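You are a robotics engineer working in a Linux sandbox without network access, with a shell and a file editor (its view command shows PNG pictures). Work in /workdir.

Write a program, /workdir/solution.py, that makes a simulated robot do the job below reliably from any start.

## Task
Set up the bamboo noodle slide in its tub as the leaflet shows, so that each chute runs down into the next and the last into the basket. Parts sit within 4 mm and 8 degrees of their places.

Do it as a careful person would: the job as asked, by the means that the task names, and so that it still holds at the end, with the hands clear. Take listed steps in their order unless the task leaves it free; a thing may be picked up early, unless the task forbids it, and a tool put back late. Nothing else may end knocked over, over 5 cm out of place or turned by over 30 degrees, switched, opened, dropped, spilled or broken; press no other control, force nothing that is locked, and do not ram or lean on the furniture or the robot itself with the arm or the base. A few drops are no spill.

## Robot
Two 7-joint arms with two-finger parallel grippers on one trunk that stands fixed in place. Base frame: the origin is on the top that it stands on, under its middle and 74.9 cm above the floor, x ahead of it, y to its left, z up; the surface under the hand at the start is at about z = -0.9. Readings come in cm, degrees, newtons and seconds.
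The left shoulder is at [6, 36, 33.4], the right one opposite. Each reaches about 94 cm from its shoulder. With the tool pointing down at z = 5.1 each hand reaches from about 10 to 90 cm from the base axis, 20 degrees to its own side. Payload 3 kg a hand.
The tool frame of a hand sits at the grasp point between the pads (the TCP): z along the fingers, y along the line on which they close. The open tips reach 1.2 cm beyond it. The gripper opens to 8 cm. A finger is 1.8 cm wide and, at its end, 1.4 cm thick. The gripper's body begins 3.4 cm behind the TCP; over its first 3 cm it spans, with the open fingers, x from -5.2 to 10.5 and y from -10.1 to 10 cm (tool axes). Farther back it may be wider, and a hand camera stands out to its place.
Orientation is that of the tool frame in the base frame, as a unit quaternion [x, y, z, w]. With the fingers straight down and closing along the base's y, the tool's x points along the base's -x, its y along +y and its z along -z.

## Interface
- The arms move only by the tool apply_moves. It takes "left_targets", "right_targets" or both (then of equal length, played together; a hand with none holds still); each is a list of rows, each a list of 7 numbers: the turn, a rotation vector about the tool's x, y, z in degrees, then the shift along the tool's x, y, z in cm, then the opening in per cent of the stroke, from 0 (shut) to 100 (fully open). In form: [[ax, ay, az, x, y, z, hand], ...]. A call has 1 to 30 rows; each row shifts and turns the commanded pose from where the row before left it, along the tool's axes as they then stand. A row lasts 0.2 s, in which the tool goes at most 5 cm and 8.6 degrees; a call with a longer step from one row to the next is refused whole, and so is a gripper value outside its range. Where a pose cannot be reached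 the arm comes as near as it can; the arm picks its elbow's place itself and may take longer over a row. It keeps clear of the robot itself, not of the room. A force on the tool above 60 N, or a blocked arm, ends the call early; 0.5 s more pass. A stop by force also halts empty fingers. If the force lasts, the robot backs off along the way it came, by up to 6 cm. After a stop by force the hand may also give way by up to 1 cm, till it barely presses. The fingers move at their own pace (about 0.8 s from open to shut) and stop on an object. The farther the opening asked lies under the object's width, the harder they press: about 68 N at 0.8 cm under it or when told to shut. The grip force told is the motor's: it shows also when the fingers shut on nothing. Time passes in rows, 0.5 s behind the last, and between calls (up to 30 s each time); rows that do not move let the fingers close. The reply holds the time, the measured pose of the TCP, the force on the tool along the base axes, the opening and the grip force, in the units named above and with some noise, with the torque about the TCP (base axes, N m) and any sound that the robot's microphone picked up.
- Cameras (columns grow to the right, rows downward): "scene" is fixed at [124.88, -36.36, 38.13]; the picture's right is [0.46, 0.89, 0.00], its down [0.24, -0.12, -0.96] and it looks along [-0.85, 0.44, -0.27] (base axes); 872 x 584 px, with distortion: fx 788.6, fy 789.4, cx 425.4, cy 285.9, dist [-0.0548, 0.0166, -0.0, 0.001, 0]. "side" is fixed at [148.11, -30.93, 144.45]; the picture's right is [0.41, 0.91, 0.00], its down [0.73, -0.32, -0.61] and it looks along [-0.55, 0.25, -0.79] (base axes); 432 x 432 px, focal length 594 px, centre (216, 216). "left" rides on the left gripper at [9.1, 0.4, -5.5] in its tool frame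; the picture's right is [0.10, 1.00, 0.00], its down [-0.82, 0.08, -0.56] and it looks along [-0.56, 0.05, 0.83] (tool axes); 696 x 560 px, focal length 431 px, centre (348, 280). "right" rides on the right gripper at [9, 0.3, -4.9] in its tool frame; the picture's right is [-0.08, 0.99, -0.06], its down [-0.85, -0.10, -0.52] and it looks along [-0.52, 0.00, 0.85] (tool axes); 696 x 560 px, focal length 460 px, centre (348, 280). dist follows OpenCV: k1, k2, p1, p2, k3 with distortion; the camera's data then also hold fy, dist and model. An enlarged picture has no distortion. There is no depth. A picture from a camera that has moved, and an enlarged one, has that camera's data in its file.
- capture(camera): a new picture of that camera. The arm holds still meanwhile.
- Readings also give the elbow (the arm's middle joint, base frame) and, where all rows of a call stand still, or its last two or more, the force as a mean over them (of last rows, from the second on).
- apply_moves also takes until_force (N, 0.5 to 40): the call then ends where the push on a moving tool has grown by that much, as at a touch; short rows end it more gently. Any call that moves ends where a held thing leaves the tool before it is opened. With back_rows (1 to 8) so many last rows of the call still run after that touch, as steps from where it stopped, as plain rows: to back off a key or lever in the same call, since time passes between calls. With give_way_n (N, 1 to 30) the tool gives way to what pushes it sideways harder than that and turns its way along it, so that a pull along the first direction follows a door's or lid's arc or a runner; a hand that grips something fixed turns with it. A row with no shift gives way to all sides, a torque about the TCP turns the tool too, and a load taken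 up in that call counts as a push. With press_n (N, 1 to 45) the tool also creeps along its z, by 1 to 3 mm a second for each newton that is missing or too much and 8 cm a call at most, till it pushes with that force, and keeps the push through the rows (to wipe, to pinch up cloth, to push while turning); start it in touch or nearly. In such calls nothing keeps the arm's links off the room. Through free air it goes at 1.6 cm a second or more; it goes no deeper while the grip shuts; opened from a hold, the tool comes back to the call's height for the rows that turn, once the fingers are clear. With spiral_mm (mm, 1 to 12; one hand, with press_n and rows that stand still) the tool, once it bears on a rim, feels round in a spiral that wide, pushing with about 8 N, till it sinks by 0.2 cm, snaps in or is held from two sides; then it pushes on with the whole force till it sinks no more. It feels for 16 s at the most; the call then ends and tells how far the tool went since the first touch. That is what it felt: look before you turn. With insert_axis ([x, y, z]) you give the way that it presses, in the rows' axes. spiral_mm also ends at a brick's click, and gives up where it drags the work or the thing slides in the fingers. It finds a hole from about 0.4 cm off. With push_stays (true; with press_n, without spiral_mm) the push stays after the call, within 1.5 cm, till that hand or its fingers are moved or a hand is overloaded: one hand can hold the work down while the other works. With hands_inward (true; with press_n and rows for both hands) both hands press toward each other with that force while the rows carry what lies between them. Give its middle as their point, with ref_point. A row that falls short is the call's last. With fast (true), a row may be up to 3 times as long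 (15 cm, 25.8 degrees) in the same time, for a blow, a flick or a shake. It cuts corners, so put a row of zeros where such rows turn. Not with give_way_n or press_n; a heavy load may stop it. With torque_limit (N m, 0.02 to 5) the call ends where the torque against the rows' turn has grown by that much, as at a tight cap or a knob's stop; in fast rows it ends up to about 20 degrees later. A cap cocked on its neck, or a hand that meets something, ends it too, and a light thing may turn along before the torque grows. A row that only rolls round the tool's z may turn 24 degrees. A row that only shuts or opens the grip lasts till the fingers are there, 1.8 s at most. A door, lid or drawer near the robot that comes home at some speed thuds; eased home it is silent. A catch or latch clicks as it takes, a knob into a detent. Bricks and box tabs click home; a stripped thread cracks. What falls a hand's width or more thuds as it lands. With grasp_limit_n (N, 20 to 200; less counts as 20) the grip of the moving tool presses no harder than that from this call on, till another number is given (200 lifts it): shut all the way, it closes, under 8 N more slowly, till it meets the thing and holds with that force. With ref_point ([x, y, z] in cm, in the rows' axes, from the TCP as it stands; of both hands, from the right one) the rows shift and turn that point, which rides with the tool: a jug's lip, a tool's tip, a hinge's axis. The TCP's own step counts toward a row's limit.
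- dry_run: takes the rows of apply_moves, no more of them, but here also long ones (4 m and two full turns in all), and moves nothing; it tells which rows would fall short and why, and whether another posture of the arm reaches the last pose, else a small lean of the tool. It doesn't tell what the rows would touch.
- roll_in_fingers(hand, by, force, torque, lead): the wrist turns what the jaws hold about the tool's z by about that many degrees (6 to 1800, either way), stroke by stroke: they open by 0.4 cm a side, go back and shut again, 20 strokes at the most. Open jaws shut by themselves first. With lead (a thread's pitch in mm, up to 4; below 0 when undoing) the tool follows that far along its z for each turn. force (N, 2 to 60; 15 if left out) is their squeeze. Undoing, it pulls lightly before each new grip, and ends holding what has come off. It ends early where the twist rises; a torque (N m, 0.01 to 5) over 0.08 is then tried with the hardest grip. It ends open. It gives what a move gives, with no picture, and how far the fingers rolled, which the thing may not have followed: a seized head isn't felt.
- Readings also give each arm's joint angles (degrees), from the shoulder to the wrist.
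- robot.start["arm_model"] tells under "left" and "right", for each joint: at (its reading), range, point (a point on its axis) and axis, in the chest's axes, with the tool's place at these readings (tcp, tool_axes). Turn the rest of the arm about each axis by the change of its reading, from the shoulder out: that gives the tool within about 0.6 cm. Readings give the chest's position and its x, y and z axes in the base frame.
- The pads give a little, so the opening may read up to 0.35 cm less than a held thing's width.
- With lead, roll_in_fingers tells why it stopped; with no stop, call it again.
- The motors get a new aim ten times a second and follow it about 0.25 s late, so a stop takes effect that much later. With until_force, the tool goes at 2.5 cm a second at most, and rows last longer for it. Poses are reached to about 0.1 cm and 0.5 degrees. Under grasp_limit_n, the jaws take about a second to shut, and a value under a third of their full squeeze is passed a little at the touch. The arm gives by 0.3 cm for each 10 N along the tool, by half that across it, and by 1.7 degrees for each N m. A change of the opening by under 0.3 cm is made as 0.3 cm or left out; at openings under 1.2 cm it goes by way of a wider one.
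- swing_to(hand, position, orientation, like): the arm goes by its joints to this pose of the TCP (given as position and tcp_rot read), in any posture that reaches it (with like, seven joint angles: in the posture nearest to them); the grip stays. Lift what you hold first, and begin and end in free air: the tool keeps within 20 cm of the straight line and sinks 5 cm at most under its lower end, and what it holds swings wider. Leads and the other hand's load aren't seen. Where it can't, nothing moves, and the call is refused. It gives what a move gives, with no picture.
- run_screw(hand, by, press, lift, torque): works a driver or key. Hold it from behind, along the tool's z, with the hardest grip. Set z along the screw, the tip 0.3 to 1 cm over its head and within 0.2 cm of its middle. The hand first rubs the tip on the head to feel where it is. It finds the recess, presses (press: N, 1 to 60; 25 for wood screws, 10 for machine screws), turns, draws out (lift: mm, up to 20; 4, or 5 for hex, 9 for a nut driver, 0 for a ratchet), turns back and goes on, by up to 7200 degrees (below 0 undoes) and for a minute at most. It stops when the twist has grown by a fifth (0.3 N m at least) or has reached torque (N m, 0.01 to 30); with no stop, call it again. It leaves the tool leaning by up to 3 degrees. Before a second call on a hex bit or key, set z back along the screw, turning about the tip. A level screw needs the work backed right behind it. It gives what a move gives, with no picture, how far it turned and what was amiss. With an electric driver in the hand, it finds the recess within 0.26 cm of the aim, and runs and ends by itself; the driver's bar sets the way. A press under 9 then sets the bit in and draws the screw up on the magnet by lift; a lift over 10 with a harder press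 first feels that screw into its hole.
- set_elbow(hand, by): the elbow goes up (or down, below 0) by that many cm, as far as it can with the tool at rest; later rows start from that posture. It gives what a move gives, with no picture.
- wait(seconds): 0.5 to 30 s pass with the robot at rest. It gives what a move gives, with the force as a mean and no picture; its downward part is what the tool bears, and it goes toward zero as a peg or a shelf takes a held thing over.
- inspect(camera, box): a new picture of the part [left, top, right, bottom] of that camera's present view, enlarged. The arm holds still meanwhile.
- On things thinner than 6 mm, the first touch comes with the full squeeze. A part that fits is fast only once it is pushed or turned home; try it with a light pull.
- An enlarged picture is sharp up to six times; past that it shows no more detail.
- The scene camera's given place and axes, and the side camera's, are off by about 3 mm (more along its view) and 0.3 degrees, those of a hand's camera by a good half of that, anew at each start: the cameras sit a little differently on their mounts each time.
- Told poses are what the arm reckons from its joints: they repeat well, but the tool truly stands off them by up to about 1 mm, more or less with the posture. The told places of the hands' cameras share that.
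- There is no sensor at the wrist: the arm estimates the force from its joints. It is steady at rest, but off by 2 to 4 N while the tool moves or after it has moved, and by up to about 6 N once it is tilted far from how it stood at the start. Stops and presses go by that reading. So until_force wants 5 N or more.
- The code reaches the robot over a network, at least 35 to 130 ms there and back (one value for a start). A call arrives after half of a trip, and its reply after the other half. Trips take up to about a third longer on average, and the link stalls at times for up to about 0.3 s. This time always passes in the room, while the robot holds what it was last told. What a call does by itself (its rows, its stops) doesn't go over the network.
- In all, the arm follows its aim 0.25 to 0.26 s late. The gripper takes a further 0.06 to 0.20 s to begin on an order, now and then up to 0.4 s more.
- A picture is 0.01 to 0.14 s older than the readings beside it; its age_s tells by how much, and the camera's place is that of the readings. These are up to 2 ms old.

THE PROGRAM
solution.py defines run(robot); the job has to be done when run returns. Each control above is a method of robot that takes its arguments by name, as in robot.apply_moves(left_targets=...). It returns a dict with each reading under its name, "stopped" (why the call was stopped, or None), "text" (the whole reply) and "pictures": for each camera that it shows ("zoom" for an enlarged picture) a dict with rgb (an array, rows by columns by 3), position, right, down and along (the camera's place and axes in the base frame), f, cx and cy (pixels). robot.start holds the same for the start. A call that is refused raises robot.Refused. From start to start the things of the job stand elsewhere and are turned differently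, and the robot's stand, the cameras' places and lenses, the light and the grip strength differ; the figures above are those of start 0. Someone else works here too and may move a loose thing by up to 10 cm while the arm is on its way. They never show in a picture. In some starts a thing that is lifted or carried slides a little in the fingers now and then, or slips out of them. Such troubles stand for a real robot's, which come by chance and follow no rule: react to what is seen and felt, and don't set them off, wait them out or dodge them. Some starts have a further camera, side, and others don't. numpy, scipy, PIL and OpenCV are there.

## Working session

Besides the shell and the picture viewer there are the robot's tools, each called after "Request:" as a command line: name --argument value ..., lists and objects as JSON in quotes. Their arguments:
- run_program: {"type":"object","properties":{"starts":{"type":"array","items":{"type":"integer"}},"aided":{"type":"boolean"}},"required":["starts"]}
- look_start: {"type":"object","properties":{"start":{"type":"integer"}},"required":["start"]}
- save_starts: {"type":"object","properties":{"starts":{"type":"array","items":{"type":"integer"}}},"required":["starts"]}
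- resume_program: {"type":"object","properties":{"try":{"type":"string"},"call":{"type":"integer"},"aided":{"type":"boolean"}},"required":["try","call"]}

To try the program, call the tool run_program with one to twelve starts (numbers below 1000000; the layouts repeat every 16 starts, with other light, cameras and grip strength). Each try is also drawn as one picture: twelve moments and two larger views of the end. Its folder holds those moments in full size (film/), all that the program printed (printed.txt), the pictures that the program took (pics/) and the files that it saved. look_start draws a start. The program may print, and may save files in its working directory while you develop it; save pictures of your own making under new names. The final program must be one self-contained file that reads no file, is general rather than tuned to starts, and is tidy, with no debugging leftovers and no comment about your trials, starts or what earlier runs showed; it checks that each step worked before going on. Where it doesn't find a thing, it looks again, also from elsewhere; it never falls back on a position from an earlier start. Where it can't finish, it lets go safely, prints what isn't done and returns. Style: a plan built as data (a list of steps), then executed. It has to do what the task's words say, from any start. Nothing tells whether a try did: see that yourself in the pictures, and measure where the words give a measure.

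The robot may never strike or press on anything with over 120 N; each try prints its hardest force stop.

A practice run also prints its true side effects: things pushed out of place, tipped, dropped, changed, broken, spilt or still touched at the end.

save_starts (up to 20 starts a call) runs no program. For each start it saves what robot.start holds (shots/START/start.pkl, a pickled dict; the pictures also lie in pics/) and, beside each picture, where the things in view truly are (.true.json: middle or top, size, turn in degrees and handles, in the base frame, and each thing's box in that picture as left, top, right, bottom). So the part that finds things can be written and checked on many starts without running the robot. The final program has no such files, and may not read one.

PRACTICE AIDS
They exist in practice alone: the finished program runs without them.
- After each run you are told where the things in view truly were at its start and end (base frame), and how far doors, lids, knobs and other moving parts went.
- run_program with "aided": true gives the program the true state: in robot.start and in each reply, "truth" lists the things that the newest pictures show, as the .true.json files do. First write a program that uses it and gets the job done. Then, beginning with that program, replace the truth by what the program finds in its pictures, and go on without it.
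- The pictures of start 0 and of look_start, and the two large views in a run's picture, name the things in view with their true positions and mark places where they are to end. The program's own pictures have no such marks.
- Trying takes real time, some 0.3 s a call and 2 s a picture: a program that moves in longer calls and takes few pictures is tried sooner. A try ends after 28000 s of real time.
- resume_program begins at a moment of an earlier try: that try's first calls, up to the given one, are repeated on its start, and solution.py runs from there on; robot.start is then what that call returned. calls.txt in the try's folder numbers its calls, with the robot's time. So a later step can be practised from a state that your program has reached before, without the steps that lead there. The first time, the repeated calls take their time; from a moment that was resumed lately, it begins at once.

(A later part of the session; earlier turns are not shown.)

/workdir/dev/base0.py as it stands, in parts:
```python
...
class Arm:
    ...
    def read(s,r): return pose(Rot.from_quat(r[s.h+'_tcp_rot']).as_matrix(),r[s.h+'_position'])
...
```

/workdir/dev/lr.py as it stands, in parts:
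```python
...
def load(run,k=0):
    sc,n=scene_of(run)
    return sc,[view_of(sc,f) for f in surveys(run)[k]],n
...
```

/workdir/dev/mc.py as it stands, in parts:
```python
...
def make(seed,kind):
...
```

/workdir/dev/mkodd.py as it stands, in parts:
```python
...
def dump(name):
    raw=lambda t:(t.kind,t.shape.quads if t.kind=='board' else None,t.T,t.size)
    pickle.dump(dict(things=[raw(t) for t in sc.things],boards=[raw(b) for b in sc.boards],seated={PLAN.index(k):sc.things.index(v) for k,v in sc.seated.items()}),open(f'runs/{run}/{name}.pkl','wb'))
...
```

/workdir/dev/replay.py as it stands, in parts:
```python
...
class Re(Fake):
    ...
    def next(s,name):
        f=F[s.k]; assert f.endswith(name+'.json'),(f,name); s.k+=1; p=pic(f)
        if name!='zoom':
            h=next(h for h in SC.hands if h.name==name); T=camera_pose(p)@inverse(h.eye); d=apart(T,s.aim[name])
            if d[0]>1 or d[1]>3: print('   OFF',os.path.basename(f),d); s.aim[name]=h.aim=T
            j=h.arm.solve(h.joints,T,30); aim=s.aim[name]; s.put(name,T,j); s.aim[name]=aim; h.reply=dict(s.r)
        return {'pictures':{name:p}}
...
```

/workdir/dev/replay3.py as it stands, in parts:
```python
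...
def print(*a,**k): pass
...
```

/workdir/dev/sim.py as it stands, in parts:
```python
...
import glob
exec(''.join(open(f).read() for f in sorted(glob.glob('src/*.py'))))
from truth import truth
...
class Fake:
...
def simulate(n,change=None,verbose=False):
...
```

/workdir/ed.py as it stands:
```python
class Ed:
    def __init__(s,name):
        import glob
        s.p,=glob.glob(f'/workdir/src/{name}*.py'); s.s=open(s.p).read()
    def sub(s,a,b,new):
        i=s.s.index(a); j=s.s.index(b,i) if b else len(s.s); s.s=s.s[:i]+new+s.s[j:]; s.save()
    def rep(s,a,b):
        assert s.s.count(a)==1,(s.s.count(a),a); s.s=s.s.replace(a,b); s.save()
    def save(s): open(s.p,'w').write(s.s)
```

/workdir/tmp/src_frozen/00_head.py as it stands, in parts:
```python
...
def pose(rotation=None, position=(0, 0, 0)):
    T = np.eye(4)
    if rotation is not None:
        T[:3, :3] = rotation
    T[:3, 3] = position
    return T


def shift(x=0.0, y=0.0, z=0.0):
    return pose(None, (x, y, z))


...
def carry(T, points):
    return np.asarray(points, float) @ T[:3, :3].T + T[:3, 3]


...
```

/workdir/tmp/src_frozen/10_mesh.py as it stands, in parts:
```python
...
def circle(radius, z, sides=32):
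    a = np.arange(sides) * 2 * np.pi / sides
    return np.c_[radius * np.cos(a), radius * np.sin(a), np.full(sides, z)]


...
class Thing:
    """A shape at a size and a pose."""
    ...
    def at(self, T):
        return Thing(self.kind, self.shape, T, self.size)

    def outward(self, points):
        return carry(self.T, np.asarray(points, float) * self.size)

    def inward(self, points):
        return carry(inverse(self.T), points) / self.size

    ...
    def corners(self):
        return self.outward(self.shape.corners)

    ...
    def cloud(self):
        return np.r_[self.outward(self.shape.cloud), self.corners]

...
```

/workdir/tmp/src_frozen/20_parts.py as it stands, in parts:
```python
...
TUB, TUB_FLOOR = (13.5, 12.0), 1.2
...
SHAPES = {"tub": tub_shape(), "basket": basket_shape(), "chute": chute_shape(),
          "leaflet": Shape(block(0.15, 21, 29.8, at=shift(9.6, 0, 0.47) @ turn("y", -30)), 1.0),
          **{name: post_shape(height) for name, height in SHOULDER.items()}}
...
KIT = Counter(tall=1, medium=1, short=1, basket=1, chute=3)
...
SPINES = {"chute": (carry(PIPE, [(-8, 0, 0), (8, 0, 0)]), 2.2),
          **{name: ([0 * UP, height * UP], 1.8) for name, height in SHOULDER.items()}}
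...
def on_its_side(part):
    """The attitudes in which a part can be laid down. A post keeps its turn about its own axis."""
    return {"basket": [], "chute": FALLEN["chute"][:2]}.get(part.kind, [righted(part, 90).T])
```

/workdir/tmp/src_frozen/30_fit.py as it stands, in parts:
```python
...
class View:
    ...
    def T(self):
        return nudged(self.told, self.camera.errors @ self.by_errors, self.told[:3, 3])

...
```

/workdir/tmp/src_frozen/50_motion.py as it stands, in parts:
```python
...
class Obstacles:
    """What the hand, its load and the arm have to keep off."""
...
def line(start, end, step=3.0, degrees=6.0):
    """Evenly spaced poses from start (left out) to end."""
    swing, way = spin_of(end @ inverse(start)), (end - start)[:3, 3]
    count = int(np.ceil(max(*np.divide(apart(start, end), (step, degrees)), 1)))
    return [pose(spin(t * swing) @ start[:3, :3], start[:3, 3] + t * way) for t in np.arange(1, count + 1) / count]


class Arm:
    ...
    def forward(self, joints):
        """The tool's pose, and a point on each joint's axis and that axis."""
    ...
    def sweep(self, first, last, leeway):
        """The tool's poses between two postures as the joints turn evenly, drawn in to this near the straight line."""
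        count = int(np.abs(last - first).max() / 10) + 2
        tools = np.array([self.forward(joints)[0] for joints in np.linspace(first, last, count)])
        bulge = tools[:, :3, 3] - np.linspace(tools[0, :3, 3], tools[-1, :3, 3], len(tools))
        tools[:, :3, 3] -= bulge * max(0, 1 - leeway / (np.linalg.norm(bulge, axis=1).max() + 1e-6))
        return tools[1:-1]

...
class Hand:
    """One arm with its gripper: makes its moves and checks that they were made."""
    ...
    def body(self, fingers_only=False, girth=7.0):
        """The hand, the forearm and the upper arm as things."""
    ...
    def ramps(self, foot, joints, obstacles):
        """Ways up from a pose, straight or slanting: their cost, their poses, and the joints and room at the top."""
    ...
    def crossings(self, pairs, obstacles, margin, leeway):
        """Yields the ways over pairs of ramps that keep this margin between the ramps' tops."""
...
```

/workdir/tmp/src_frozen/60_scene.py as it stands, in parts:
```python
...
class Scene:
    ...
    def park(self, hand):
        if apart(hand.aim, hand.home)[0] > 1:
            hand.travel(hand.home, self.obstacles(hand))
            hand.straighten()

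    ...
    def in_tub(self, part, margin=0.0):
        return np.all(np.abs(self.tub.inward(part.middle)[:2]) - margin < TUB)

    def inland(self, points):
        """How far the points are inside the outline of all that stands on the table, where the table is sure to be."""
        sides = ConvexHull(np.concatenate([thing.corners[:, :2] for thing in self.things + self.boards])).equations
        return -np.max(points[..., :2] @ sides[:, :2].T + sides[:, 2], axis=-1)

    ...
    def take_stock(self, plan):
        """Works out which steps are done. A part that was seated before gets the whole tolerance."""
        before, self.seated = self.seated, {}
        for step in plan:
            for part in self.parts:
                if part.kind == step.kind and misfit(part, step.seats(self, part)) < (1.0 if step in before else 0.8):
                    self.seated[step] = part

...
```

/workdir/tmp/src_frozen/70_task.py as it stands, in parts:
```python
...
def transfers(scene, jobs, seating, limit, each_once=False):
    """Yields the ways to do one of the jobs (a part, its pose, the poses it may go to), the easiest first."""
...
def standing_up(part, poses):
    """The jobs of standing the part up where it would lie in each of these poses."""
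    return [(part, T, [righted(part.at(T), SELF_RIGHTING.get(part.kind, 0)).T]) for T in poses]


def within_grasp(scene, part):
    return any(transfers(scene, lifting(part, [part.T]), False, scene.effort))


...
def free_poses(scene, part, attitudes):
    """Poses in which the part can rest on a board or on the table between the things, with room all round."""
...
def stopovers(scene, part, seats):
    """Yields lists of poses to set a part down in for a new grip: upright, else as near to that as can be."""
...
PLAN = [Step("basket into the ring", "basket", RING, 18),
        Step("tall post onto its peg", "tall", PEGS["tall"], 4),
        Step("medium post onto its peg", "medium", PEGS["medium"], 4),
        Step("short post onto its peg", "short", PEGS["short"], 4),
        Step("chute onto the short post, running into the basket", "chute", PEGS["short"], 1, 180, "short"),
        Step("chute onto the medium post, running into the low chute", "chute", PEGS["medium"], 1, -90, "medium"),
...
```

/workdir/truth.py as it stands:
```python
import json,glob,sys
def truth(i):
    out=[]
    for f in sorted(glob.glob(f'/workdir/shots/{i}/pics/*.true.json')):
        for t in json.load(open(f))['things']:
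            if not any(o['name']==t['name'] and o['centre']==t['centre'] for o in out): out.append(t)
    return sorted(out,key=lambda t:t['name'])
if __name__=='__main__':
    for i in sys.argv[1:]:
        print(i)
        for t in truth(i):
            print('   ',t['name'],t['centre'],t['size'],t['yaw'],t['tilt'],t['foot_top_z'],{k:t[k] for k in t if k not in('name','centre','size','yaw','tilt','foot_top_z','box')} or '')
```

```bash
cd /workdir && cat > dev/carries.py <<'EOF'
"""heights of the carries in the kinematic stand-in"""
exec(open('/workdir/dev/sim.py').read().split("if __name__")[0])
_route=Hand.route; OUT=[]; _init=Scene.__init__
def init(self,r):
    global SC; _init(self,r); SC=self
Scene.__init__=init
def route(self,goal,obstacles,beyond=()):
    t=time.time(); poses=_route(self,goal,obstacles,beyond)
    if poses and self.load:
        C=[carry(T,self.load.cloud) for T in poses]
        M=np.array([c.mean(0) for c in C]); H=np.array([c[:,2].min() for c in C])-SC.tub.T[2,3]
        inside=np.all(np.abs(SC.tub.inward(M)[:,:2])<np.array(TUB)-2,axis=1)
        OUT.append((N,self.load.kind,M,H,inside,SC.inland(M),time.time()-t,self.name))
    return poses
Hand.route=route
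for N in range(int(sys.argv[2]),16,2): simulate(N)
pickle.dump(OUT,open(f'tmp/carries_{sys.argv[1]}_{sys.argv[2]}.pkl','wb'))
EOF
cat > dev/carries_show.py <<'EOF'
import sys,pickle,numpy as np
for tag in sys.argv[1:]:
    O=sorted(sum((pickle.load(open(f'tmp/carries_{tag}_{k}.pkl','rb')) for k in (0,1)),[]),key=lambda o:o[0])
    print(tag)
    for kind in ('basket','tall','medium','short','chute'):
        S=[o for o in O if o[1]==kind]; H=np.concatenate([o[3] for o in S]); I=np.concatenate([o[4] for o in S]); L=np.concatenate([o[5] for o in S])
        print(' %-7s n %d rows %.0f out %.0f | out mean h %.1f >9: %.1f rows | in mean h %.1f >13: %.1f rows | inland min %.0f mean %.0f | cpu %.1f max %.0f'%(kind,len(S),len(H)/len(S),(~I).sum()/len(S),H[~I].mean(),(H[~I]>9).sum()/len(S),H[I].mean(),(H[I]>13).sum()/len(S),L.min(),L[~I].mean(),np.mean([o[6] for o in S]),max(o[6] for o in S)))
        if kind not in('basket','chute'): print('      ',' '.join('%s%d/%.0f'%(o[7][0],len(o[3]),o[3].max()) for o in S))
EOF
export OMP_NUM_THREADS=1 OPENBLAS_NUM_THREADS=1; (python3 dev/carries.py old 0 > tmp/c0.txt 2>&1 &); python3 dev/carries.py old 1 > tmp/c1.txt 2>&1; sleep 20; cat tmp/c0.txt tmp/c1.txt; python3 dev/carries_show.py old
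```

```text
0 OK cpu 16 nr 0 tr 0 r:b3 l:t3 r:m3 r:s3 r:c6 l:c7 l:c5
2 OK cpu 13 nr 0 tr 0 r:b3 l:t3 l:m3 r:s4 l:c4 l:c3 l:c6
4 OK cpu 15 nr 1 tr 0 l:b3 l:t3 l:m3 l:s4 l:c4 l:c3 l:c5 l:c5
6 OK cpu 13 nr 0 tr 0 r:b3 l:t3 l:m3 r:s4 l:c3 l:c4 r:c6
8 OK cpu 12 nr 0 tr 0 r:b3 l:t3 r:m3 r:s4 r:c5 l:c3 r:c4
10 OK cpu 13 nr 0 tr 0 r:b3 l:t3 r:m3 r:s4 l:c4 l:c4 l:c3
12 OK cpu 13 nr 0 tr 0 l:b3 r:t3 r:m3 r:s4 l:c4 l:c4 l:c6
14 OK cpu 23 nr 0 tr 0 r:b3 r:t3 l:m3 r:s3 l:c3 l:c3 l~c8 l~c9 l:c4
1 OK cpu 14 nr 0 tr 0 r:b3 l:t3 l:m3 r:s4 r:c5 l:c4 l:c3
3 OK cpu 16 nr 0 tr 0 r:b3 l:t3 l:m3 r:s4 l:c4 r:c4 l:c5
5 OK cpu 12 nr 0 tr 0 r:b3 l:t3 r:m3 l:s4 l:c4 l:c4 r:c4
7 OK cpu 13 nr 0 tr 0 r:b3 l:t3 l:m3 r:s4 l:c3 l:c3 l:c4
9 OK cpu 15 nr 0 tr 0 r:b3 l:t3 l:m3 r:s4 l:c4 l:c3 l:c4
11 OK cpu 15 nr 0 tr 0 r:b3 r:t3 l:m3 l:s4 l:c5 l:c5 l:c4
13 OK cpu 25 nr 0 tr 0 r:b3 l:t3 r:m3 r:s4 l:c3 l:c4 l~c12 l~c9 l:c4
15 OK cpu 18 nr 0 tr 0 r:b3 l:t3 r:m3 r~s6 r:s3 l:c6 l:c6 l:c3
old
 basket  n 16 rows 32 out 23 | out mean h 7.2 >9: 5.6 rows | in mean h 8.1 >13: 0.0 rows | inland min -2 mean 7 | cpu 0.7 max 3
 tall    n 16 rows 26 out 14 | out mean h 9.2 >9: 4.8 rows | in mean h 8.5 >13: 0.8 rows | inland min 4 mean 14 | cpu 0.5 max 1
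       l29/12 l24/11 l24/11 l20/8 l36/24 l26/12 l22/11 l21/8 l21/11 l38/18 l23/11 r26/7 r28/11 l33/24 r26/8 l22/8
 medium  n 16 rows 37 out 14 | out mean h 6.8 >9: 1.4 rows | in mean h 11.5 >13: 6.9 rows | inland min 6 mean 16 | cpu 0.6 max 1
       r29/17 l41/11 l29/11 l35/11 l50/17 r37/11 l48/17 l50/17 r22/11 l53/23 r31/9 l53/23 r27/11 r33/12 l28/11 r33/11
 short   n 17 rows 34 out 24 | out mean h 6.5 >9: 2.4 rows | in mean h 8.5 >13: 0.0 rows | inland min -4 mean 6 | cpu 0.3 max 0
       r43/11 r43/11 r31/11 r35/11 l30/11 l24/7 r37/9 r35/11 r34/11 r32/11 r42/9 l34/11 r29/11 r34/11 r41/11 r29/7 r27/11
 chute   n 52 rows 36 out 24 | out mean h 10.4 >9: 13.6 rows | in mean h 18.2 >13: 9.0 rows | inland min -1 mean 10 | cpu 0.6 max 1
```

```bash
cd /workdir && cp -r src tmp/src_ctx8_c && python3 - <<'EOF'
from ed import Ed
e=Ed('50')
e.rep('''    def sweep(self, first, last, leeway):
        """The tool's poses between two postures as the joints turn evenly, drawn in to this near the straight line."""
        count = int(np.abs(last - first).max() / 10) + 2
        tools = np.array([self.forward(joints)[0] for joints in np.linspace(first, last, count)])
        bulge = tools[:, :3, 3] - np.linspace(tools[0, :3, 3], tools[-1, :3, 3], len(tools))
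        tools[:, :3, 3] -= bulge * max(0, 1 - leeway / (np.linalg.norm(bulge, axis=1).max() + 1e-6))
        return tools[1:-1]
''','''    def sweep(self, first, last, bow):
        """The tool's poses between two postures as the joints turn evenly, or laid on a line bowed this far ahead."""
        count = int(np.abs(last - first).max() / 10) + 2
        tools = np.array([self.forward(joints)[0] for joints in np.linspace(first, last, count)])
        if bow is not None:
            tools[:, :3, 3] = np.linspace(tools[0, :3, 3], tools[-1, :3, 3], count)
            tools[:, 0, 3] += bow * np.sin(np.linspace(0, np.pi, count))
        return tools[1:-1]
''')
e=Ed('50')
e.rep('''    def crossings(self, pairs, obstacles, margin, leeway):
        """Yields the ways over pairs of ramps that keep this margin between the ramps' tops."""
        for (_, up, first, room0), (_, down, last, room1) in pairs:
            if min(room0, room1) < margin:
                continue
            marks = [up[-1], *self.arm.sweep(first, last, leeway), down[-1]]
''','''    def crossings(self, ups, bows, downs, obstacles, margin):
        """Yields the ways up a ramp, across and down another that keep this margin across, the cheapest first."""
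        ways = sorted(itertools.product(ups, bows, downs), key=lambda way: sum(leg[0] for leg in way))
        for (_, up, first, room0), (_, bow), (_, down, last, room1) in ways:
            if min(room0, room1) < margin:
                continue
            marks = [up[-1], *self.arm.sweep(first, last, bow), down[-1]]
''')
e=Ed('50')
e.rep('''        If it can be, a load is kept near the straight line, and so over the table.
''','''        If it can be, a load is kept low and over the table, and goes round a tall thing rather than over it.
''')
e=Ed('50')
e.rep('''        pairs = itertools.product(self.ramps(self.aim, self.joints, obstacles), self.ramps(goal, end, obstacles))
        pairs = sorted(pairs, key=lambda pair: pair[0][0] + pair[1][0])
        for leeway, margin in itertools.product((7, np.inf) if self.load else (np.inf,), (2.5, 1.0)):
            for poses in itertools.islice(self.crossings(pairs, obstacles, margin, leeway), 6):
''','''        ups, downs = self.ramps(self.aim, self.joints, obstacles), self.ramps(goal, end, obstacles)
        for bows, margin in itertools.product((BOWS, SWING) if self.load else (SWING,), (2.5, 1.0)):
            for poses in itertools.islice(self.crossings(ups, bows, downs, obstacles, margin), 6):
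''')
e=Ed('50')
e.rep('''HOVER = shift(z=2.2)        # where it stops over the place for its load
''','''HOVER = shift(z=2.2)        # where it stops over the place for its load
# Ways across: their cost, and how far they bow ahead of the straight line. A swing goes where the joints take it.
BOWS, SWING = [(0, 0), (2, -5), (5, -10), (6, 5)], [(0, None)]
''')
EOF
export OMP_NUM_THREADS=1 OPENBLAS_NUM_THREADS=1; (python3 dev/carries.py new 0 > tmp/c0.txt 2>&1 &); python3 dev/carries.py new 1 > tmp/c1.txt 2>&1; sleep 20; cat tmp/c0.txt tmp/c1.txt; python3 dev/carries_show.py new
```

```text
0 OK cpu 18 nr 0 tr 0 r:b3 l:t3 r:m3 r:s3 r:c6 l:c7 l:c5
2 OK cpu 13 nr 0 tr 0 r:b3 l:t3 l:m3 r:s4 l:c4 l:c3 l:c6
4 OK cpu 15 nr 1 tr 0 l:b3 l:t3 l:m3 l:s4 l:c4 l:c3 l:c5 l:c5
6 OK cpu 14 nr 0 tr 0 r:b3 l:t3 l:m3 r:s4 l:c3 l:c4 r:c6
8 OK cpu 11 nr 0 tr 0 r:b3 l:t3 r:m3 r:s4 r:c5 l:c3 r:c4
10 OK cpu 14 nr 0 tr 0 r:b3 l:t3 r:m3 r:s4 l:c4 l:c4 l:c3
12 OK cpu 12 nr 0 tr 0 l:b3 r:t3 r:m3 r:s4 l:c4 l:c4 l:c6
14 OK cpu 24 nr 0 tr 0 r:b3 r:t3 l:m3 r:s3 l:c3 l:c3 l~c8 l~c9 l:c4
1 OK cpu 15 nr 0 tr 0 r:b3 l:t3 l:m3 r:s4 r:c5 l:c4 l:c3
3 OK cpu 24 nr 0 tr 0 r:b3 l:t3 l:m3 r:s4 l:c4 r:c4 l:c5
5 OK cpu 13 nr 0 tr 0 r:b3 l:t3 r:m3 l:s4 l:c4 l:c4 r:c4
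7 OK cpu 16 nr 0 tr 0 r:b3 l:t3 l:m3 r:s4 l:c3 l:c3 l:c4
9 OK cpu 14 nr 0 tr 0 r:b3 l:t3 l:m3 r:s4 l:c4 l:c3 l:c4
11 OK cpu 17 nr 0 tr 0 r:b3 r:t3 l:m3 l:s4 l:c5 l:c5 l:c4
13 OK cpu 24 nr 0 tr 0 r:b3 l:t3 r:m3 r:s4 l:c3 l:c4 l~c12 l~c9 l:c4
15 OK cpu 19 nr 0 tr 0 r:b3 l:t3 r:m3 r~s6 r:s3 l:c6 l:c6 l:c3
new
 basket  n 16 rows 31 out 23 | out mean h 6.3 >9: 2.1 rows | in mean h 7.4 >13: 0.0 rows | inland min 1 mean 8 | cpu 1.1 max 8
 tall    n 16 rows 24 out 14 | out mean h 6.8 >9: 2.1 rows | in mean h 7.4 >13: 0.0 rows | inland min 4 mean 15 | cpu 0.4 max 1
       l23/7 l26/7 l22/8 l22/11 l30/18 l22/8 l22/11 l21/8 l20/7 l28/7 l21/7 r26/7 r27/11 l29/12 r27/11 l22/8
 medium  n 16 rows 36 out 15 | out mean h 7.6 >9: 2.6 rows | in mean h 9.5 >13: 0.8 rows | inland min 6 mean 17 | cpu 1.1 max 3
       r28/11 l42/17 l31/11 l33/12 l47/11 r35/8 l47/11 l47/11 r26/11 l49/11 r28/11 l49/11 r27/11 r28/12 l29/11 r33/11
 short   n 17 rows 34 out 22 | out mean h 6.4 >9: 2.4 rows | in mean h 9.0 >13: 0.0 rows | inland min -4 mean 8 | cpu 0.3 max 1
       r43/11 r43/11 r31/11 r35/11 l31/11 l25/7 r37/11 r35/11 r32/11 r32/11 r41/11 l31/11 r27/11 r34/11 r41/11 r27/7 r30/11
 chute   n 52 rows 35 out 23 | out mean h 10.6 >9: 14.3 rows | in mean h 17.9 >13: 8.4 rows | inland min -1 mean 11 | cpu 0.7 max 4
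```

```bash
cd /workdir && cat dev/mc.py | head -60; ls -t tmp/*.txt | head -40 | tr '\n' ' '
```

```text
"""random fallen parts: mc.py first count [kind]"""
exec(open('/workdir/dev/sim.py').read().split("if __name__")[0])
def make(seed,kind):
    rng=np.random.default_rng(seed)
    def change(th,B):
        sc=type('S',(),{})(); sc.tub=th[0]; sc.slide=[th[0]]; loose=th[2:]
        k=rng.choice([i for i,s in enumerate(PLAN) if s.kind==kind or kind=='post' and s.kind in SHOULDER])
        for st in PLAN[:k+1]:
            c=[p for p in loose if p.kind==st.kind]; c=[p for p in c if p.tilt<8] or c; p=c[rng.integers(len(c))]; loose.remove(p)
            if st is not PLAN[k]: p.T=st.seats(sc,p)[0]; sc.slide.append(p)
        z=th[0].T[2,3]; others=np.concatenate([t.cloud for t in th+B if t is not p]); tree=cKDTree(others); home=p.middle
        while True:
            xy=home[:2]+(th[0].middle-home)[:2]*rng.choice([0,0,rng.random()])+rng.normal(0,5,2)
            A=FALLEN[p.kind][rng.choice([0,1,2],p=[.42,.42,.16])] if p.kind=='chute' else FALLEN[p.kind][0 if p.kind!='basket' else 3]
            T=turn('z',rng.random()*360)@A
            for f in (0,.8,1.2*p.size):
                q=resting(p.at(T),*xy,z+f); c=q.cloud[q.cloud[:,2]>z+f+.55]
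                if tree.query(c)[0].min()>.45 and possible(q,th[0],th[1]) and q.cloud[:,0].min()>17: break
            else: continue
            if kind=='post':
                q.T=q.T@turn('z',rng.random()*360)
                if '-roll' in sys.argv:
                    sg=rng.choice([-1,1]); free=lambda T:(lambda c:tree.query(c[c[:,2]>z+f+.55])[0].min()>.28)(q.at(T).cloud)
                    for it in range(150):
                        d=np.cross(UP,q.T[:3,2])*sg; ends=q.outward(SPINES[q.kind][0])
                        C=[shift(*d*.15)@q.T]+[nudged(q.T,np.r_[UP*w,0,0,0],e) for e in np.linspace(*ends,5) for w in(.012,-.012)]
                        C=[T for T in C if (q.at(T).middle-q.middle)@d>.005]; T=next((T for T in C if free(T)),None)
                        if T is None: break
                        q.T=T
                    else: continue
                    if f==.8 and tree.query(q.middle-UP*1.8)[0]>.6 or not possible(q,th[0],th[1]): continue
                    q.T=shift(*d*.15)@q.T
            p.T=q.T; print('seed',seed,'step',k,p.middle.round(0),'tilt %.0f'%p.tilt,end=' '); return
    return int(rng.integers(16)),change
kind=next((a for a in sys.argv if a in('post','basket')),'chute')
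for seed in range(int(sys.argv[1]),int(sys.argv[1])+int(sys.argv[2])): simulate(*make(seed,kind),'-v' in sys.argv)
tmp/c1.txt tmp/c0.txt tmp/slip_034_start4811.txt tmp/slip_034_start4800.txt tmp/slip_034_start4803.txt tmp/slip_032_start3214.txt tmp/slip_032_start3204.txt tmp/slip_032_start3203.txt tmp/slip_032_start3202.txt tmp/slip_030_start77.txt tmp/slip_030_start61.txt tmp/slip_028_start1615.txt tmp/slip_030_start1613.txt tmp/slip_028_start1613.txt tmp/slip_028_start1600.txt tmp/slip_028_start116.txt tmp/slip_027_start107.txt tmp/slip_028_start115.txt tmp/slip_027_start104.txt tmp/slip_027_start103.txt tmp/slip_027_start102.txt tmp/slip_027_start101.txt tmp/sliplist.txt tmp/r4809.txt tmp/r100.txt tmp/w1.txt tmp/w2.txt tmp/b.txt tmp/a.txt tmp/end027.txt tmp/sim.txt 
```

```bash
cd /workdir && sed -i "s#sorted(glob.glob('src/\*.py'))#sorted(glob.glob(os.environ.get('SRC','src')+'/*.py'))#" dev/sim.py && export OMP_NUM_THREADS=1 OPENBLAS_NUM_THREADS=1; go(){ for k in "chute" "post" "post -roll" "basket"; do SRC=$1 timeout 1500 python3 dev/mc.py 5000 30 $k -one; done > tmp/mc_$2.txt 2>&1; }; go src new & go tmp/src_ctx8_c old; wait; grep -c OK tmp/mc_new.txt tmp/mc_old.txt; grep -h FAIL tmp/mc_new.txt; echo; grep -h FAIL tmp/mc_old.txt
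```

```text
Still running in the background as job /tmp/bash_jobs.1000/3d0489a0decd (pid 14056).
```

```bash
cd /workdir && grep -c OK tmp/mc_new.txt tmp/mc_old.txt; grep -h FAIL tmp/mc_new.txt; echo; grep -h FAIL tmp/mc_old.txt; tail -n 3 tmp/mc_new.txt tmp/mc_old.txt; ps aux | grep mc.py | grep -v timeout | cut -c1-150 | head -4
```

```text
tmp/mc_new.txt:81
tmp/mc_old.txt:87
seed 5020 step 5 [51.  4.  3.] tilt 76 8 FAIL cpu 121 nr 0 tr 0 r~c4 l~s4 r~m3 l~t3 l~c8 l~c9 l~c9 l~c9 l~c9 l~c9 l~c9 l~c9 l~c9 l~c9 l~c9
seed 5021 step 5 [51. 11.  2.] tilt 76 5 FAIL cpu 145 nr 0 tr 0 l~c3 r~s4 l~m3 l~t3 l:t3 l~t3 l:t3 l~t3 l:t3 l~t3 l:t3 l~t3 l:t3 l~t3 l:t3

seed 5020 step 5 [51.  4.  3.] tilt 76 8 FAIL cpu 122 nr 0 tr 0 r~c4 l~s4 r~m3 l~t3 l~c8 l~c9 l~c9 l~c9 l~c9 l~c9 l~c9 l~c9 l~c9 l~c9 l~c9
seed 5021 step 5 [51. 11.  2.] tilt 76 5 FAIL cpu 144 nr 0 tr 0 l~c3 r~s4 l~m3 l~t3 l:t3 l~t3 l:t3 l~t3 l:t3 l~t3 l:t3 l~t3 l:t3 l~t3 l:t3
==> tmp/mc_new.txt <==
seed 5020 step 2 [ 49. -19.   2.] tilt 90 8 OK cpu 16 nr 0 tr 0 r~m7 r:m10
seed 5021 step 2 [43. -7.  2.] tilt 90 5 OK cpu 11 nr 0 tr 0 r~m4 l:m8
seed 5022 step 2 [ 43. -27.   2.] tilt 90 2 OK cpu 3 nr 0 tr 0 l:m9

==> tmp/mc_old.txt <==
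seed 5026 step 2 [49. -5.  2.] tilt 90 0 OK cpu 5 nr 0 tr 0 r~m9 r:m3
seed 5027 step 2 [ 46. -35.   2.] tilt 90 10 OK cpu 16 nr 0 tr 0 r~m7 r~m8 r:m3
seed 5028 step 3 [ 36. -27.   2.] tilt 90 11 OK cpu 5 nr 0 tr 0 l~s15 r:s4
agent    14594  0.0  0.0   4320  2652 ?        S    07:35   0:00 grep mc.py
```

```bash
cd /workdir && kill -- -$(cat /tmp/bash_jobs.1000/3d0489a0decd/pid); pkill -f mc.py; head -30 tmp/mc_new.txt | cut -c1-150; export OMP_NUM_THREADS=1 OPENBLAS_NUM_THREADS=1; (python3 dev/mc.py 5020 1 chute -one -v > tmp/a.txt 2>&1 &); python3 dev/mc.py 5021 1 chute -one -v > tmp/b.txt 2>&1; head -32 tmp/a.txt | cut -c1-170; echo; head -24 tmp/b.txt | cut -c1-170; cat src/55_grips.py
```

```text
seed 5000 step 4 [63. 50.  2.] tilt 76 7 OK cpu 3 nr 0 tr 0 l:c3
seed 5001 step 4 [71. 35.  3.] tilt 76 1 OK cpu 3 nr 0 tr 0 l:c5
seed 5002 step 5 [54. 27.  3.] tilt 76 11 OK cpu 13 nr 0 tr 0 DRAG l~c8 l:c3
seed 5003 step 5 [53. 40.  2.] tilt 76 4 OK cpu 10 nr 0 tr 0 l~c8 l:c4
seed 5004 step 4 [33. 36.  2.] tilt 76 0 OK cpu 6 nr 2 tr 0 l:c7 l:c7 l:c7
seed 5005 step 4 [37. 49.  2.] tilt 76 13 OK cpu 3 nr 0 tr 0 l:c3
seed 5006 step 6 [30. 45.  1.] tilt 76 4 OK cpu 24 nr 0 tr 0 l~c11 r~c10 r:c3
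seed 5007 step 6 [48. 25.  2.] tilt 172 8 OK cpu 11 nr 0 tr 0 l~c9 l~c10 l:c3
seed 5008 step 5 [58. 33.  3.] tilt 76 11 OK cpu 1 nr 0 tr 0 l:c3
seed 5009 step 4 [45. 38.  2.] tilt 76 6 OK cpu 11 nr 0 tr 0 l~c9 l:c3
seed 5010 step 5 [50. 45.  2.] tilt 76 4 OK cpu 2 nr 0 tr 0 l:c3
seed 5011 step 5 [71. 24.  2.] tilt 76 1 OK cpu 6 nr 0 tr 0 l~c9 l:c3
seed 5012 step 6 [49. 40.  2.] tilt 172 4 OK cpu 24 nr 0 tr 0 l~c8 l~c8 r~c10 r:c3
seed 5013 step 6 [49. 42.  2.] tilt 76 4 OK cpu 9 nr 0 tr 0 l~c10 l:c6
seed 5014 step 5 [50. 39.  2.] tilt 172 7 OK cpu 16 nr 0 tr 0 l~c8 r~c9 r:c4
seed 5015 step 4 [65. 30.  2.] tilt 172 15 OK cpu 9 nr 0 tr 0 l~c9 l:c4
seed 5016 step 6 [67. 35.  2.] tilt 172 11 OK cpu 15 nr 0 tr 0 l~c9 l~c7 l~c10 l:c4
seed 5017 step 4 [55. 49.  2.] tilt 76 0 OK cpu 1 nr 0 tr 0 l:c4
seed 5018 step 5 [48. 38.  2.] tilt 76 7 OK cpu 18 nr 0 tr 0 l~c8 r~c9 l:c3
seed 5019 step 6 [36. 40.  2.] tilt 172 5 OK cpu 12 nr 1 tr 0 r~c9 l~c9 l~c9 l:c4
seed 5020 step 5 [51.  4.  3.] tilt 76 8 FAIL cpu 121 nr 0 tr 0 r~c4 l~s4 r~m3 l~t3 l~c8 l~c9 l~c9 l~c9 l~c9 l~c9 l~c9 l~c9 l~c9 l~c9 l~c9

seed 5021 step 5 [51. 11.  2.] tilt 76 5 FAIL cpu 145 nr 0 tr 0 l~c3 r~s4 l~m3 l~t3 l:t3 l~t3 l:t3 l~t3 l:t3 l~t3 l:t3 l~t3 l:t3 l~t3 l:t3

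seed 5022 step 5 [62. 43.  3.] tilt 76 2 OK cpu 3 nr 0 tr 0 l:c7
seed 5023 step 6 [46. 54.  2.] tilt 76 3 OK cpu 19 nr 4 tr 0 l~c9 r:c3 r:c4 r:c4 r:c4 r:c4
seed 5024 step 6 [27. 41.  2.] tilt 76 0 OK cpu 14 nr 0 tr 0 l~c12 r~c10 r:c3
seed 5025 step 6 [43. 35.  2.] tilt 76 14 OK cpu 17 nr 0 tr 0 l~c9 r~c9 r:c3
seed 5026 step 5 [41. 45.  2.] tilt 76 0 OK cpu 1 nr 0 tr 0 l:c4
seed 5027 step 5 [58. 30.  2.] tilt 76 10 OK cpu 2 nr 0 tr 0 l:c4
seed 5020 step 5 [51.  4.  3.] tilt 76 8 FAIL cpu 120 nr 0 tr 0 r~c4 l~s4 r~m3 l~t3 l~c8 l~c9 l~c9 l~c9 l~c9 l~c9 l~c9 l~c9 l~c9 l~c9 l~c9
Next: chute onto the medium post, running into the low chute.
   reach right chute [54.6  5.6  8.7] cost 4.0 grip 236 [ 2.  -0.   3.5] lean 8 open 6.2 STOPOVER
   carry strain 2.5 rows 23 top 16
Next: chute onto the short post, running into the basket.
   reach left short [54.6  5.5  4.1] cost 4.2 grip 470 [-0.  -0.   3.6] lean 0 open 5.8 STOPOVER
   carry strain 2.5 rows 19 top 12
Next: short post onto its peg.
   reach right medium [44.7  7.   6.9] cost 3.3 grip 444 [-0.  -0.   9.1] lean 0 open 5.8 STOPOVER
   carry strain 2.3 rows 19 top 17
Next: medium post onto its peg.
   reach left tall [43.1 -2.8  9.6] cost 3.0 grip 0 [ 0.   0.  14.6] lean 0 open 5.8 STOPOVER
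   carry strain 1.9 rows 15 top 23
Next: tall post onto its peg.
   reach left chute [51.1  4.4  3. ] cost 8.7 grip 536 [0.  0.8 0.2] lean 14 open 4.1 STOPOVER
   carry strain 3.6 rows 18 top 12
Next: tall post onto its peg.
   reach left chute [62.  14.   1.7] cost 9.2 grip 538 [0.  1.3 0.2] lean 14 open 4.1 STOPOVER
   carry strain 4.0 rows 49 top 9
Next: tall post onto its peg.
   reach left chute [62.  14.   1.7] cost 9.2 grip 538 [0.  1.3 0.2] lean 14 open 4.1 STOPOVER
   carry strain 4.1 rows 39 top 9
Next: tall post onto its peg.
   reach left chute [62.  14.   1.7] cost 9.2 grip 538 [0.  1.3 0.2] lean 14 open 4.1 STOPOVER
   carry strain 4.0 rows 46 top 9
Next: tall post onto its peg.
   reach left chute [62.  14.   1.7] cost 9.2 grip 538 [0.  1.3 0.2] lean 14 open 4.1 STOPOVER
   carry strain 4.1 rows 47 top 9
Next: tall post onto its peg.
   reach left chute [62.  14.   1.7] cost 9.2 grip 538 [0.  1.3 0.2] lean 14 open 4.1 STOPOVER
   carry strain 4.0 rows 46 top 9
Next: tall post onto its peg.

seed 5021 step 5 [51. 11.  2.] tilt 76 5 FAIL cpu 147 nr 0 tr 0 l~c3 r~s4 l~m3 l~t3 l:t3 l~t3 l:t3 l~t3 l:t3 l~t3 l:t3 l~t3 l:t3 l~t3 l:t3
Next: chute onto the medium post, running into the low chute.
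   reach left chute [54.6  7.2  8.3] cost 3.9 grip 238 [ 2.  -0.   3.6] lean 8 open 6.3 STOPOVER
   carry strain 2.8 rows 21 top 16
Next: chute onto the short post, running into the basket.
   reach right short [54.5  7.2  3.6] cost 4.4 grip 300 [-0.  -0.   3.7] lean 0 open 5.9 STOPOVER
   carry strain 3.4 rows 31 top 13
Next: short post onto its peg.
   reach left medium [54.8 17.5  6.4] cost 3.3 grip 438 [-0.  -0.   9.4] lean 0 open 5.9 STOPOVER
   carry strain 2.6 rows 29 top 20
Next: medium post onto its peg.
   reach left tall [44.5 17.8  9.3] cost 3.3 grip 0 [-0.   0.  15.1] lean 0 open 5.9 STOPOVER
   carry strain 2.5 rows 33 top 25
Next: tall post onto its peg.
   reach left tall [ 36. -14.   8.] cost 3.3 grip 0 [-0.   0.  15.1] lean 0 open 5.9 
   carry strain 2.8 rows 27 top 25
Next: medium post onto its peg.
   reach left tall [44.5 17.8  9.1] cost 3.3 grip 0 [-0.   0.  15.1] lean 0 open 5.9 STOPOVER
   carry strain 2.5 rows 33 top 25
Next: tall post onto its peg.
   reach left tall [ 36. -14.   8.] cost 3.3 grip 0 [-0.   0.  15.1] lean 0 open 5.9 
   carry strain 2.8 rows 29 top 25
Next: medium post onto its peg.
   reach left tall [44.5 17.8  9.1] cost 3.3 grip 0 [-0.   0.  15.1] lean 0 open 5.9 STOPOVER
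# ---------------------------------------------------------------- ways to hold the parts

@dataclass
class Grip:
    T: np.ndarray       # the tool's pose in the part's frame
    width: float
    opening: float
    cost: float
    firm: bool = True   # good for seating the part, not only for moving it


def post_grips(height, size):
    width, top, length = 3.6 * size, height * size - 1.55, (height + 1.29) * size
    for yaw, spare in itertools.product(range(0, 360, 15), (2.4, 1.0)):
        for pitch in (0, 20, -20, 35, -35, 45, -45, 55, -55):           # by the top
            T = tool_pose(UP * top, yaw, pitch) @ shift(z=-0.35)
            yield Grip(T, width, width + spare, abs(pitch) / 20 + 1.5 / spare)
        pitches = (70, -70, 90, -90, 110, -110, 130, -130) if abs(wrap(yaw, 180)) < 35 else ()
        for pitch, back in itertools.product(pitches, (0.2, 0.7)):
            cost = 1.5 / spare + 5 * back - 1
            for z in np.arange(top, 1, -2):                             # from the side, when it lies
                T = tool_pose(UP * z, yaw, pitch) @ shift(z=-back)
                yield Grip(T, width, width + spare, cost + abs(z - height / 2) / 3, False)
            if abs(pitch) == 90 and length + spare < 8:                 # by its ends
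                T = tool_pose(UP * length / 2, yaw, pitch) @ shift(z=-back - 0.1) @ turn("z", 90)
                yield Grip(T, length, length + spare, cost + 2, False)


def basket_grips(size):
    for yaw in range(0, 360, 20):
        rim = turn("z", yaw) @ shift(0, 4.15 * size, 3.3 * size) @ turn("x", -20)
        for flip in (0, 180):    # by the rim, or by the foot
            yield Grip(rim @ turn("z", flip) @ DOWN, 0.4, 2.2, 0.0)
            yield Grip(turn("x", 180) @ tool_pose((0, 0, 0), yaw, 28) @ turn("z", flip), 6 * size, 8.0, 3.0, False)


def chute_grips(size):
    pipe = pose(PIPE[:3, :3], PIPE[:3, 3] * size)
    places, pitches = (2, 1, 0, -1, -2, 3.5, -3.5, 5, -5, 6.5, -6.5), (0, 15, -15, 30, -30, 42, -42)
    for flip, along, pitch in itertools.product((0, 180), places, pitches):
        cost, firm = abs(along - 2) / 5 + max(abs(along) - 2, 0) / 2 + abs(pitch) / 20, abs(along) < 6
        over = turn("z", flip) @ DOWN @ shift(x=along)
        for roll, spare in itertools.product((0, 180), (2.0, 0.9)):    # across the trough
            yield Grip(pipe @ turn("x", roll) @ over @ shift(z=0.1) @ turn("y", pitch),
                       4.4 * size, 4.4 * size + spare, cost + 1.5 / spare, firm)
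        for side in (1, -1):                                            # by one side wall
            yield Grip(pipe @ over @ shift(0, 1.97 * size * side, -0.1) @ turn("x", 9 * side) @ turn("y", pitch),
                       0.5, 1.4, cost + 4, firm)
    for flip in (90, -90):
        for roll in (0, 20, -20, 28, -28, 34, -34):                     # by the end wall
            T = pipe @ shift(-8.1 * size, 0, 0.15) @ turn("x", roll) @ turn("z", flip) @ DOWN
            yield Grip(T, 0.4, 2.0, 5, False)
        for roll, back, spare in itertools.product(range(90, 271, 10), (0.75, 1.3, 1.6), (1.4, 0.8)):  # by the socket
            T = shift(z=0.25 * size) @ turn("x", roll) @ shift(z=back * np.sin(np.radians(roll)) ** 2)
            yield Grip(T @ turn("z", flip) @ DOWN, 2.8 * size, 2.8 * size + spare, 3 * back + 1.5 / spare, False)


@functools.cache
def kit_grips(kind, size):
    """The grips in which the hand keeps off the rest of the part."""
    maker = {"basket": basket_grips, "chute": chute_grips}.get(kind) or functools.partial(post_grips, SHOULDER[kind])
    cloud = Thing(kind, SHAPES[kind], pose(), size).cloud
    return [grip for grip in maker(size) if hand_room(grip.T, grip.opening, cloud, body_margin=0.1) > 0.1]


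def grips(part):
    """All grips for a part. Those of a round part are laid out by the room's axes, whatever its own turn."""
    if part.kind == "chute":
        return kit_grips(part.kind, part.size)
    first = turn("z", heading(part.T[2 if 20 < part.tilt < 160 else 0]))
    return [replace(grip, T=first @ grip.T) for grip in kit_grips(part.kind, part.size)]
```

```bash
cd /workdir && cat > dev/mc_dbg.py <<'EOF'
"""mc_dbg.py seed kind round: shows the free poses at that round"""
seed,kind_,rnd=int(__import__('sys').argv[1]),__import__('sys').argv[2],int(__import__('sys').argv[3])
exec(open('/workdir/dev/mc.py').read().split("kind=next(")[0])
import matplotlib
_w=work_on; count=[0]
def work_on(scene,step):
    count[0]+=1
    if count[0]==rnd:
        pickle.dump(([(t.kind,t.T,t.size) for t in scene.things],scene.boards),open(f'tmp/mcs_{seed}.pkl','wb')); raise KeyboardInterrupt
    _w(scene,step)
simulate(*make(seed,kind_),True)
EOF
sed -i '/import matplotlib/d' dev/mc_dbg.py; export OMP_NUM_THREADS=1 OPENBLAS_NUM_THREADS=1; (python3 dev/mc_dbg.py 5020 chute 6 > tmp/a.txt 2>&1 &); python3 dev/mc_dbg.py 5021 chute 5 > tmp/b.txt 2>&1; sleep 15; tail -n 3 tmp/a.txt tmp/b.txt; cat > dev/mc_show.py <<'EOF'
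exec(open('/workdir/dev/sim.py').read().split("if __name__")[0])
ims=[]
for seed,n in ((5020,8),(5021,5)):
    th,B=pickle.load(open(f'tmp/mcs_{seed}.pkl','rb')); sc=Scene(Fake(n)); sc.tub,sc.leaflet,*sc.parts=[Thing(k,SHAPES[k],T,s) for k,T,s in th]; sc.boards=B
    for h in sc.hands: sc.park(h)
    sc.take_stock(PLAN); sc.effort=np.inf
    p=max(sc.parts,key=lambda p:p.tilt+100*sc.in_tub(p,12)*(p.tilt>30)); print(seed,p.middle,p.tilt,'grasp',within_grasp(sc,p))
    print([len(x) for x in stopovers(sc,p,[])],len(free_poses(sc,p,[p.T])),len(free_poses(sc,p,on_its_side(p))))
    print('in place',[round(w.cost,1) for w in itertools.islice(transfers(sc,standing_up(p,[p.T]),False,np.inf),3)])
    im=np.full((450,800,3),255,np.uint8); px=lambda q:(int(400-q[1]*6),int(500-q[0]*6))
    for t in B+sc.things:
        for q in t.cloud[::2]: cv2.circle(im,px(q),1,(255,200,150) if t.kind=='board' else (0,0,255) if t is p else (0,140,0) if t.kind in KIT else (150,150,150),-1)
    for T in free_poses(sc,p,[pose()]):
        a,b=p.at(T).outward(SPINES['chute'][0]); cv2.line(im,px(a),px(b),(255,0,255),1)
    ims.append(im)
cv2.imwrite('tmp/m.png',np.vstack(ims))
EOF
python3 dev/mc_show.py
```

```text
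==> tmp/a.txt <==
   reach left chute [51.1  4.4  3. ] cost 8.7 grip 536 [0.  0.8 0.2] lean 14 open 4.1 STOPOVER
   carry strain 3.6 rows 18 top 12
Next: tall post onto its peg.

==> tmp/b.txt <==
   reach left tall [44.5 17.8  9.3] cost 3.3 grip 0 [-0.   0.  15.1] lean 0 open 5.9 STOPOVER
   carry strain 2.5 rows 33 top 25
Next: tall post onto its peg.
5020 [62.   14.    1.67] 76.13865152422942 grasp True
[0, 16, 1, 1, 0] 14 30
in place []
5021 [50.71 10.8   2.39] 76.13898305023025 grasp True
[0, 0, 0, 0, 0] 0 0
in place []
```

View /workdir/tmp/m.png

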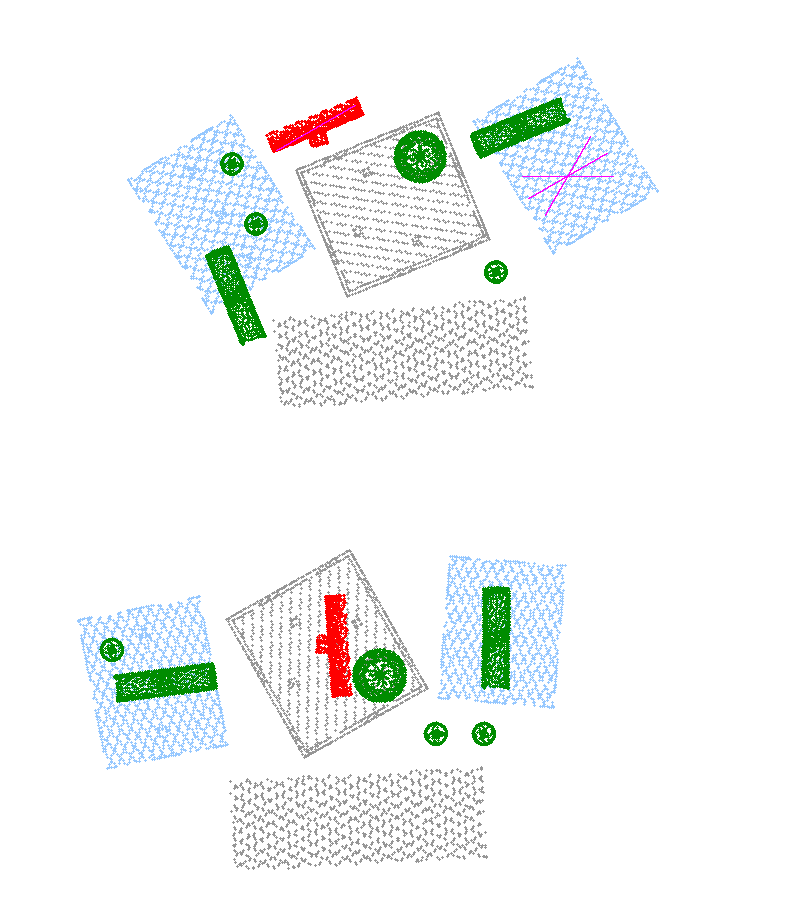

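```bash
cd /workdir && grep -n "FIRST_CELL *[,=]\|^CELL" src/*.py | head; cp -r src tmp/src_ctx8_d && python3 - <<'EOF'
from ed import Ed
Ed('60').rep('''        sides = ConvexHull(np.concatenate([thing.corners[:, :2] for thing in self.things + self.boards])).equations
''','''        sides = ConvexHull(np.concatenate([thing.corners[:, :2] for thing in self.on_table])).equations
''')
Ed('60').rep('''        things = [*self.things, *self.boards, hand.stand, other.stand, *other.body()]
        return Obstacles([thing for thing in things if thing is not without], self.tub.T[2, 3] if self.tub else 0.0)
''','''        things = [thing for thing in self.on_table + other.body() if thing is not without]
        return Obstacles(things, self.tub.T[2, 3] if self.tub else 0.0)
''')
Ed('60').rep('''    @property
    def slide(self):''','''    @property
    def on_table(self):
        return [*self.things, *self.boards, *(hand.stand for hand in self.hands)]

    @property
    def slide(self):''')
Ed('70').rep('''for thing in scene.things + scene.boards if thing is not part])''','''for thing in scene.on_table if thing is not part])''')
EOF
export OMP_NUM_THREADS=1 OPENBLAS_NUM_THREADS=1; python3 dev/mc_show.py
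```

```text
src/40_search.py:3:CELL, LAYER, WAYS = 0.4, 0.8, 8
src/40_search.py:4:FIRST_CELL, CELLS = np.array([0.0, -74.0]), (230, 370)    # the area within reach of the arms
5020 [62.   14.    1.67] 76.13865152422942 grasp True
[0, 78, 2, 2, 0] 80 158
in place []
5021 [50.71 10.8   2.39] 76.13898305023025 grasp True
[0, 61, 0, 1, 0] 63 123
in place []
```

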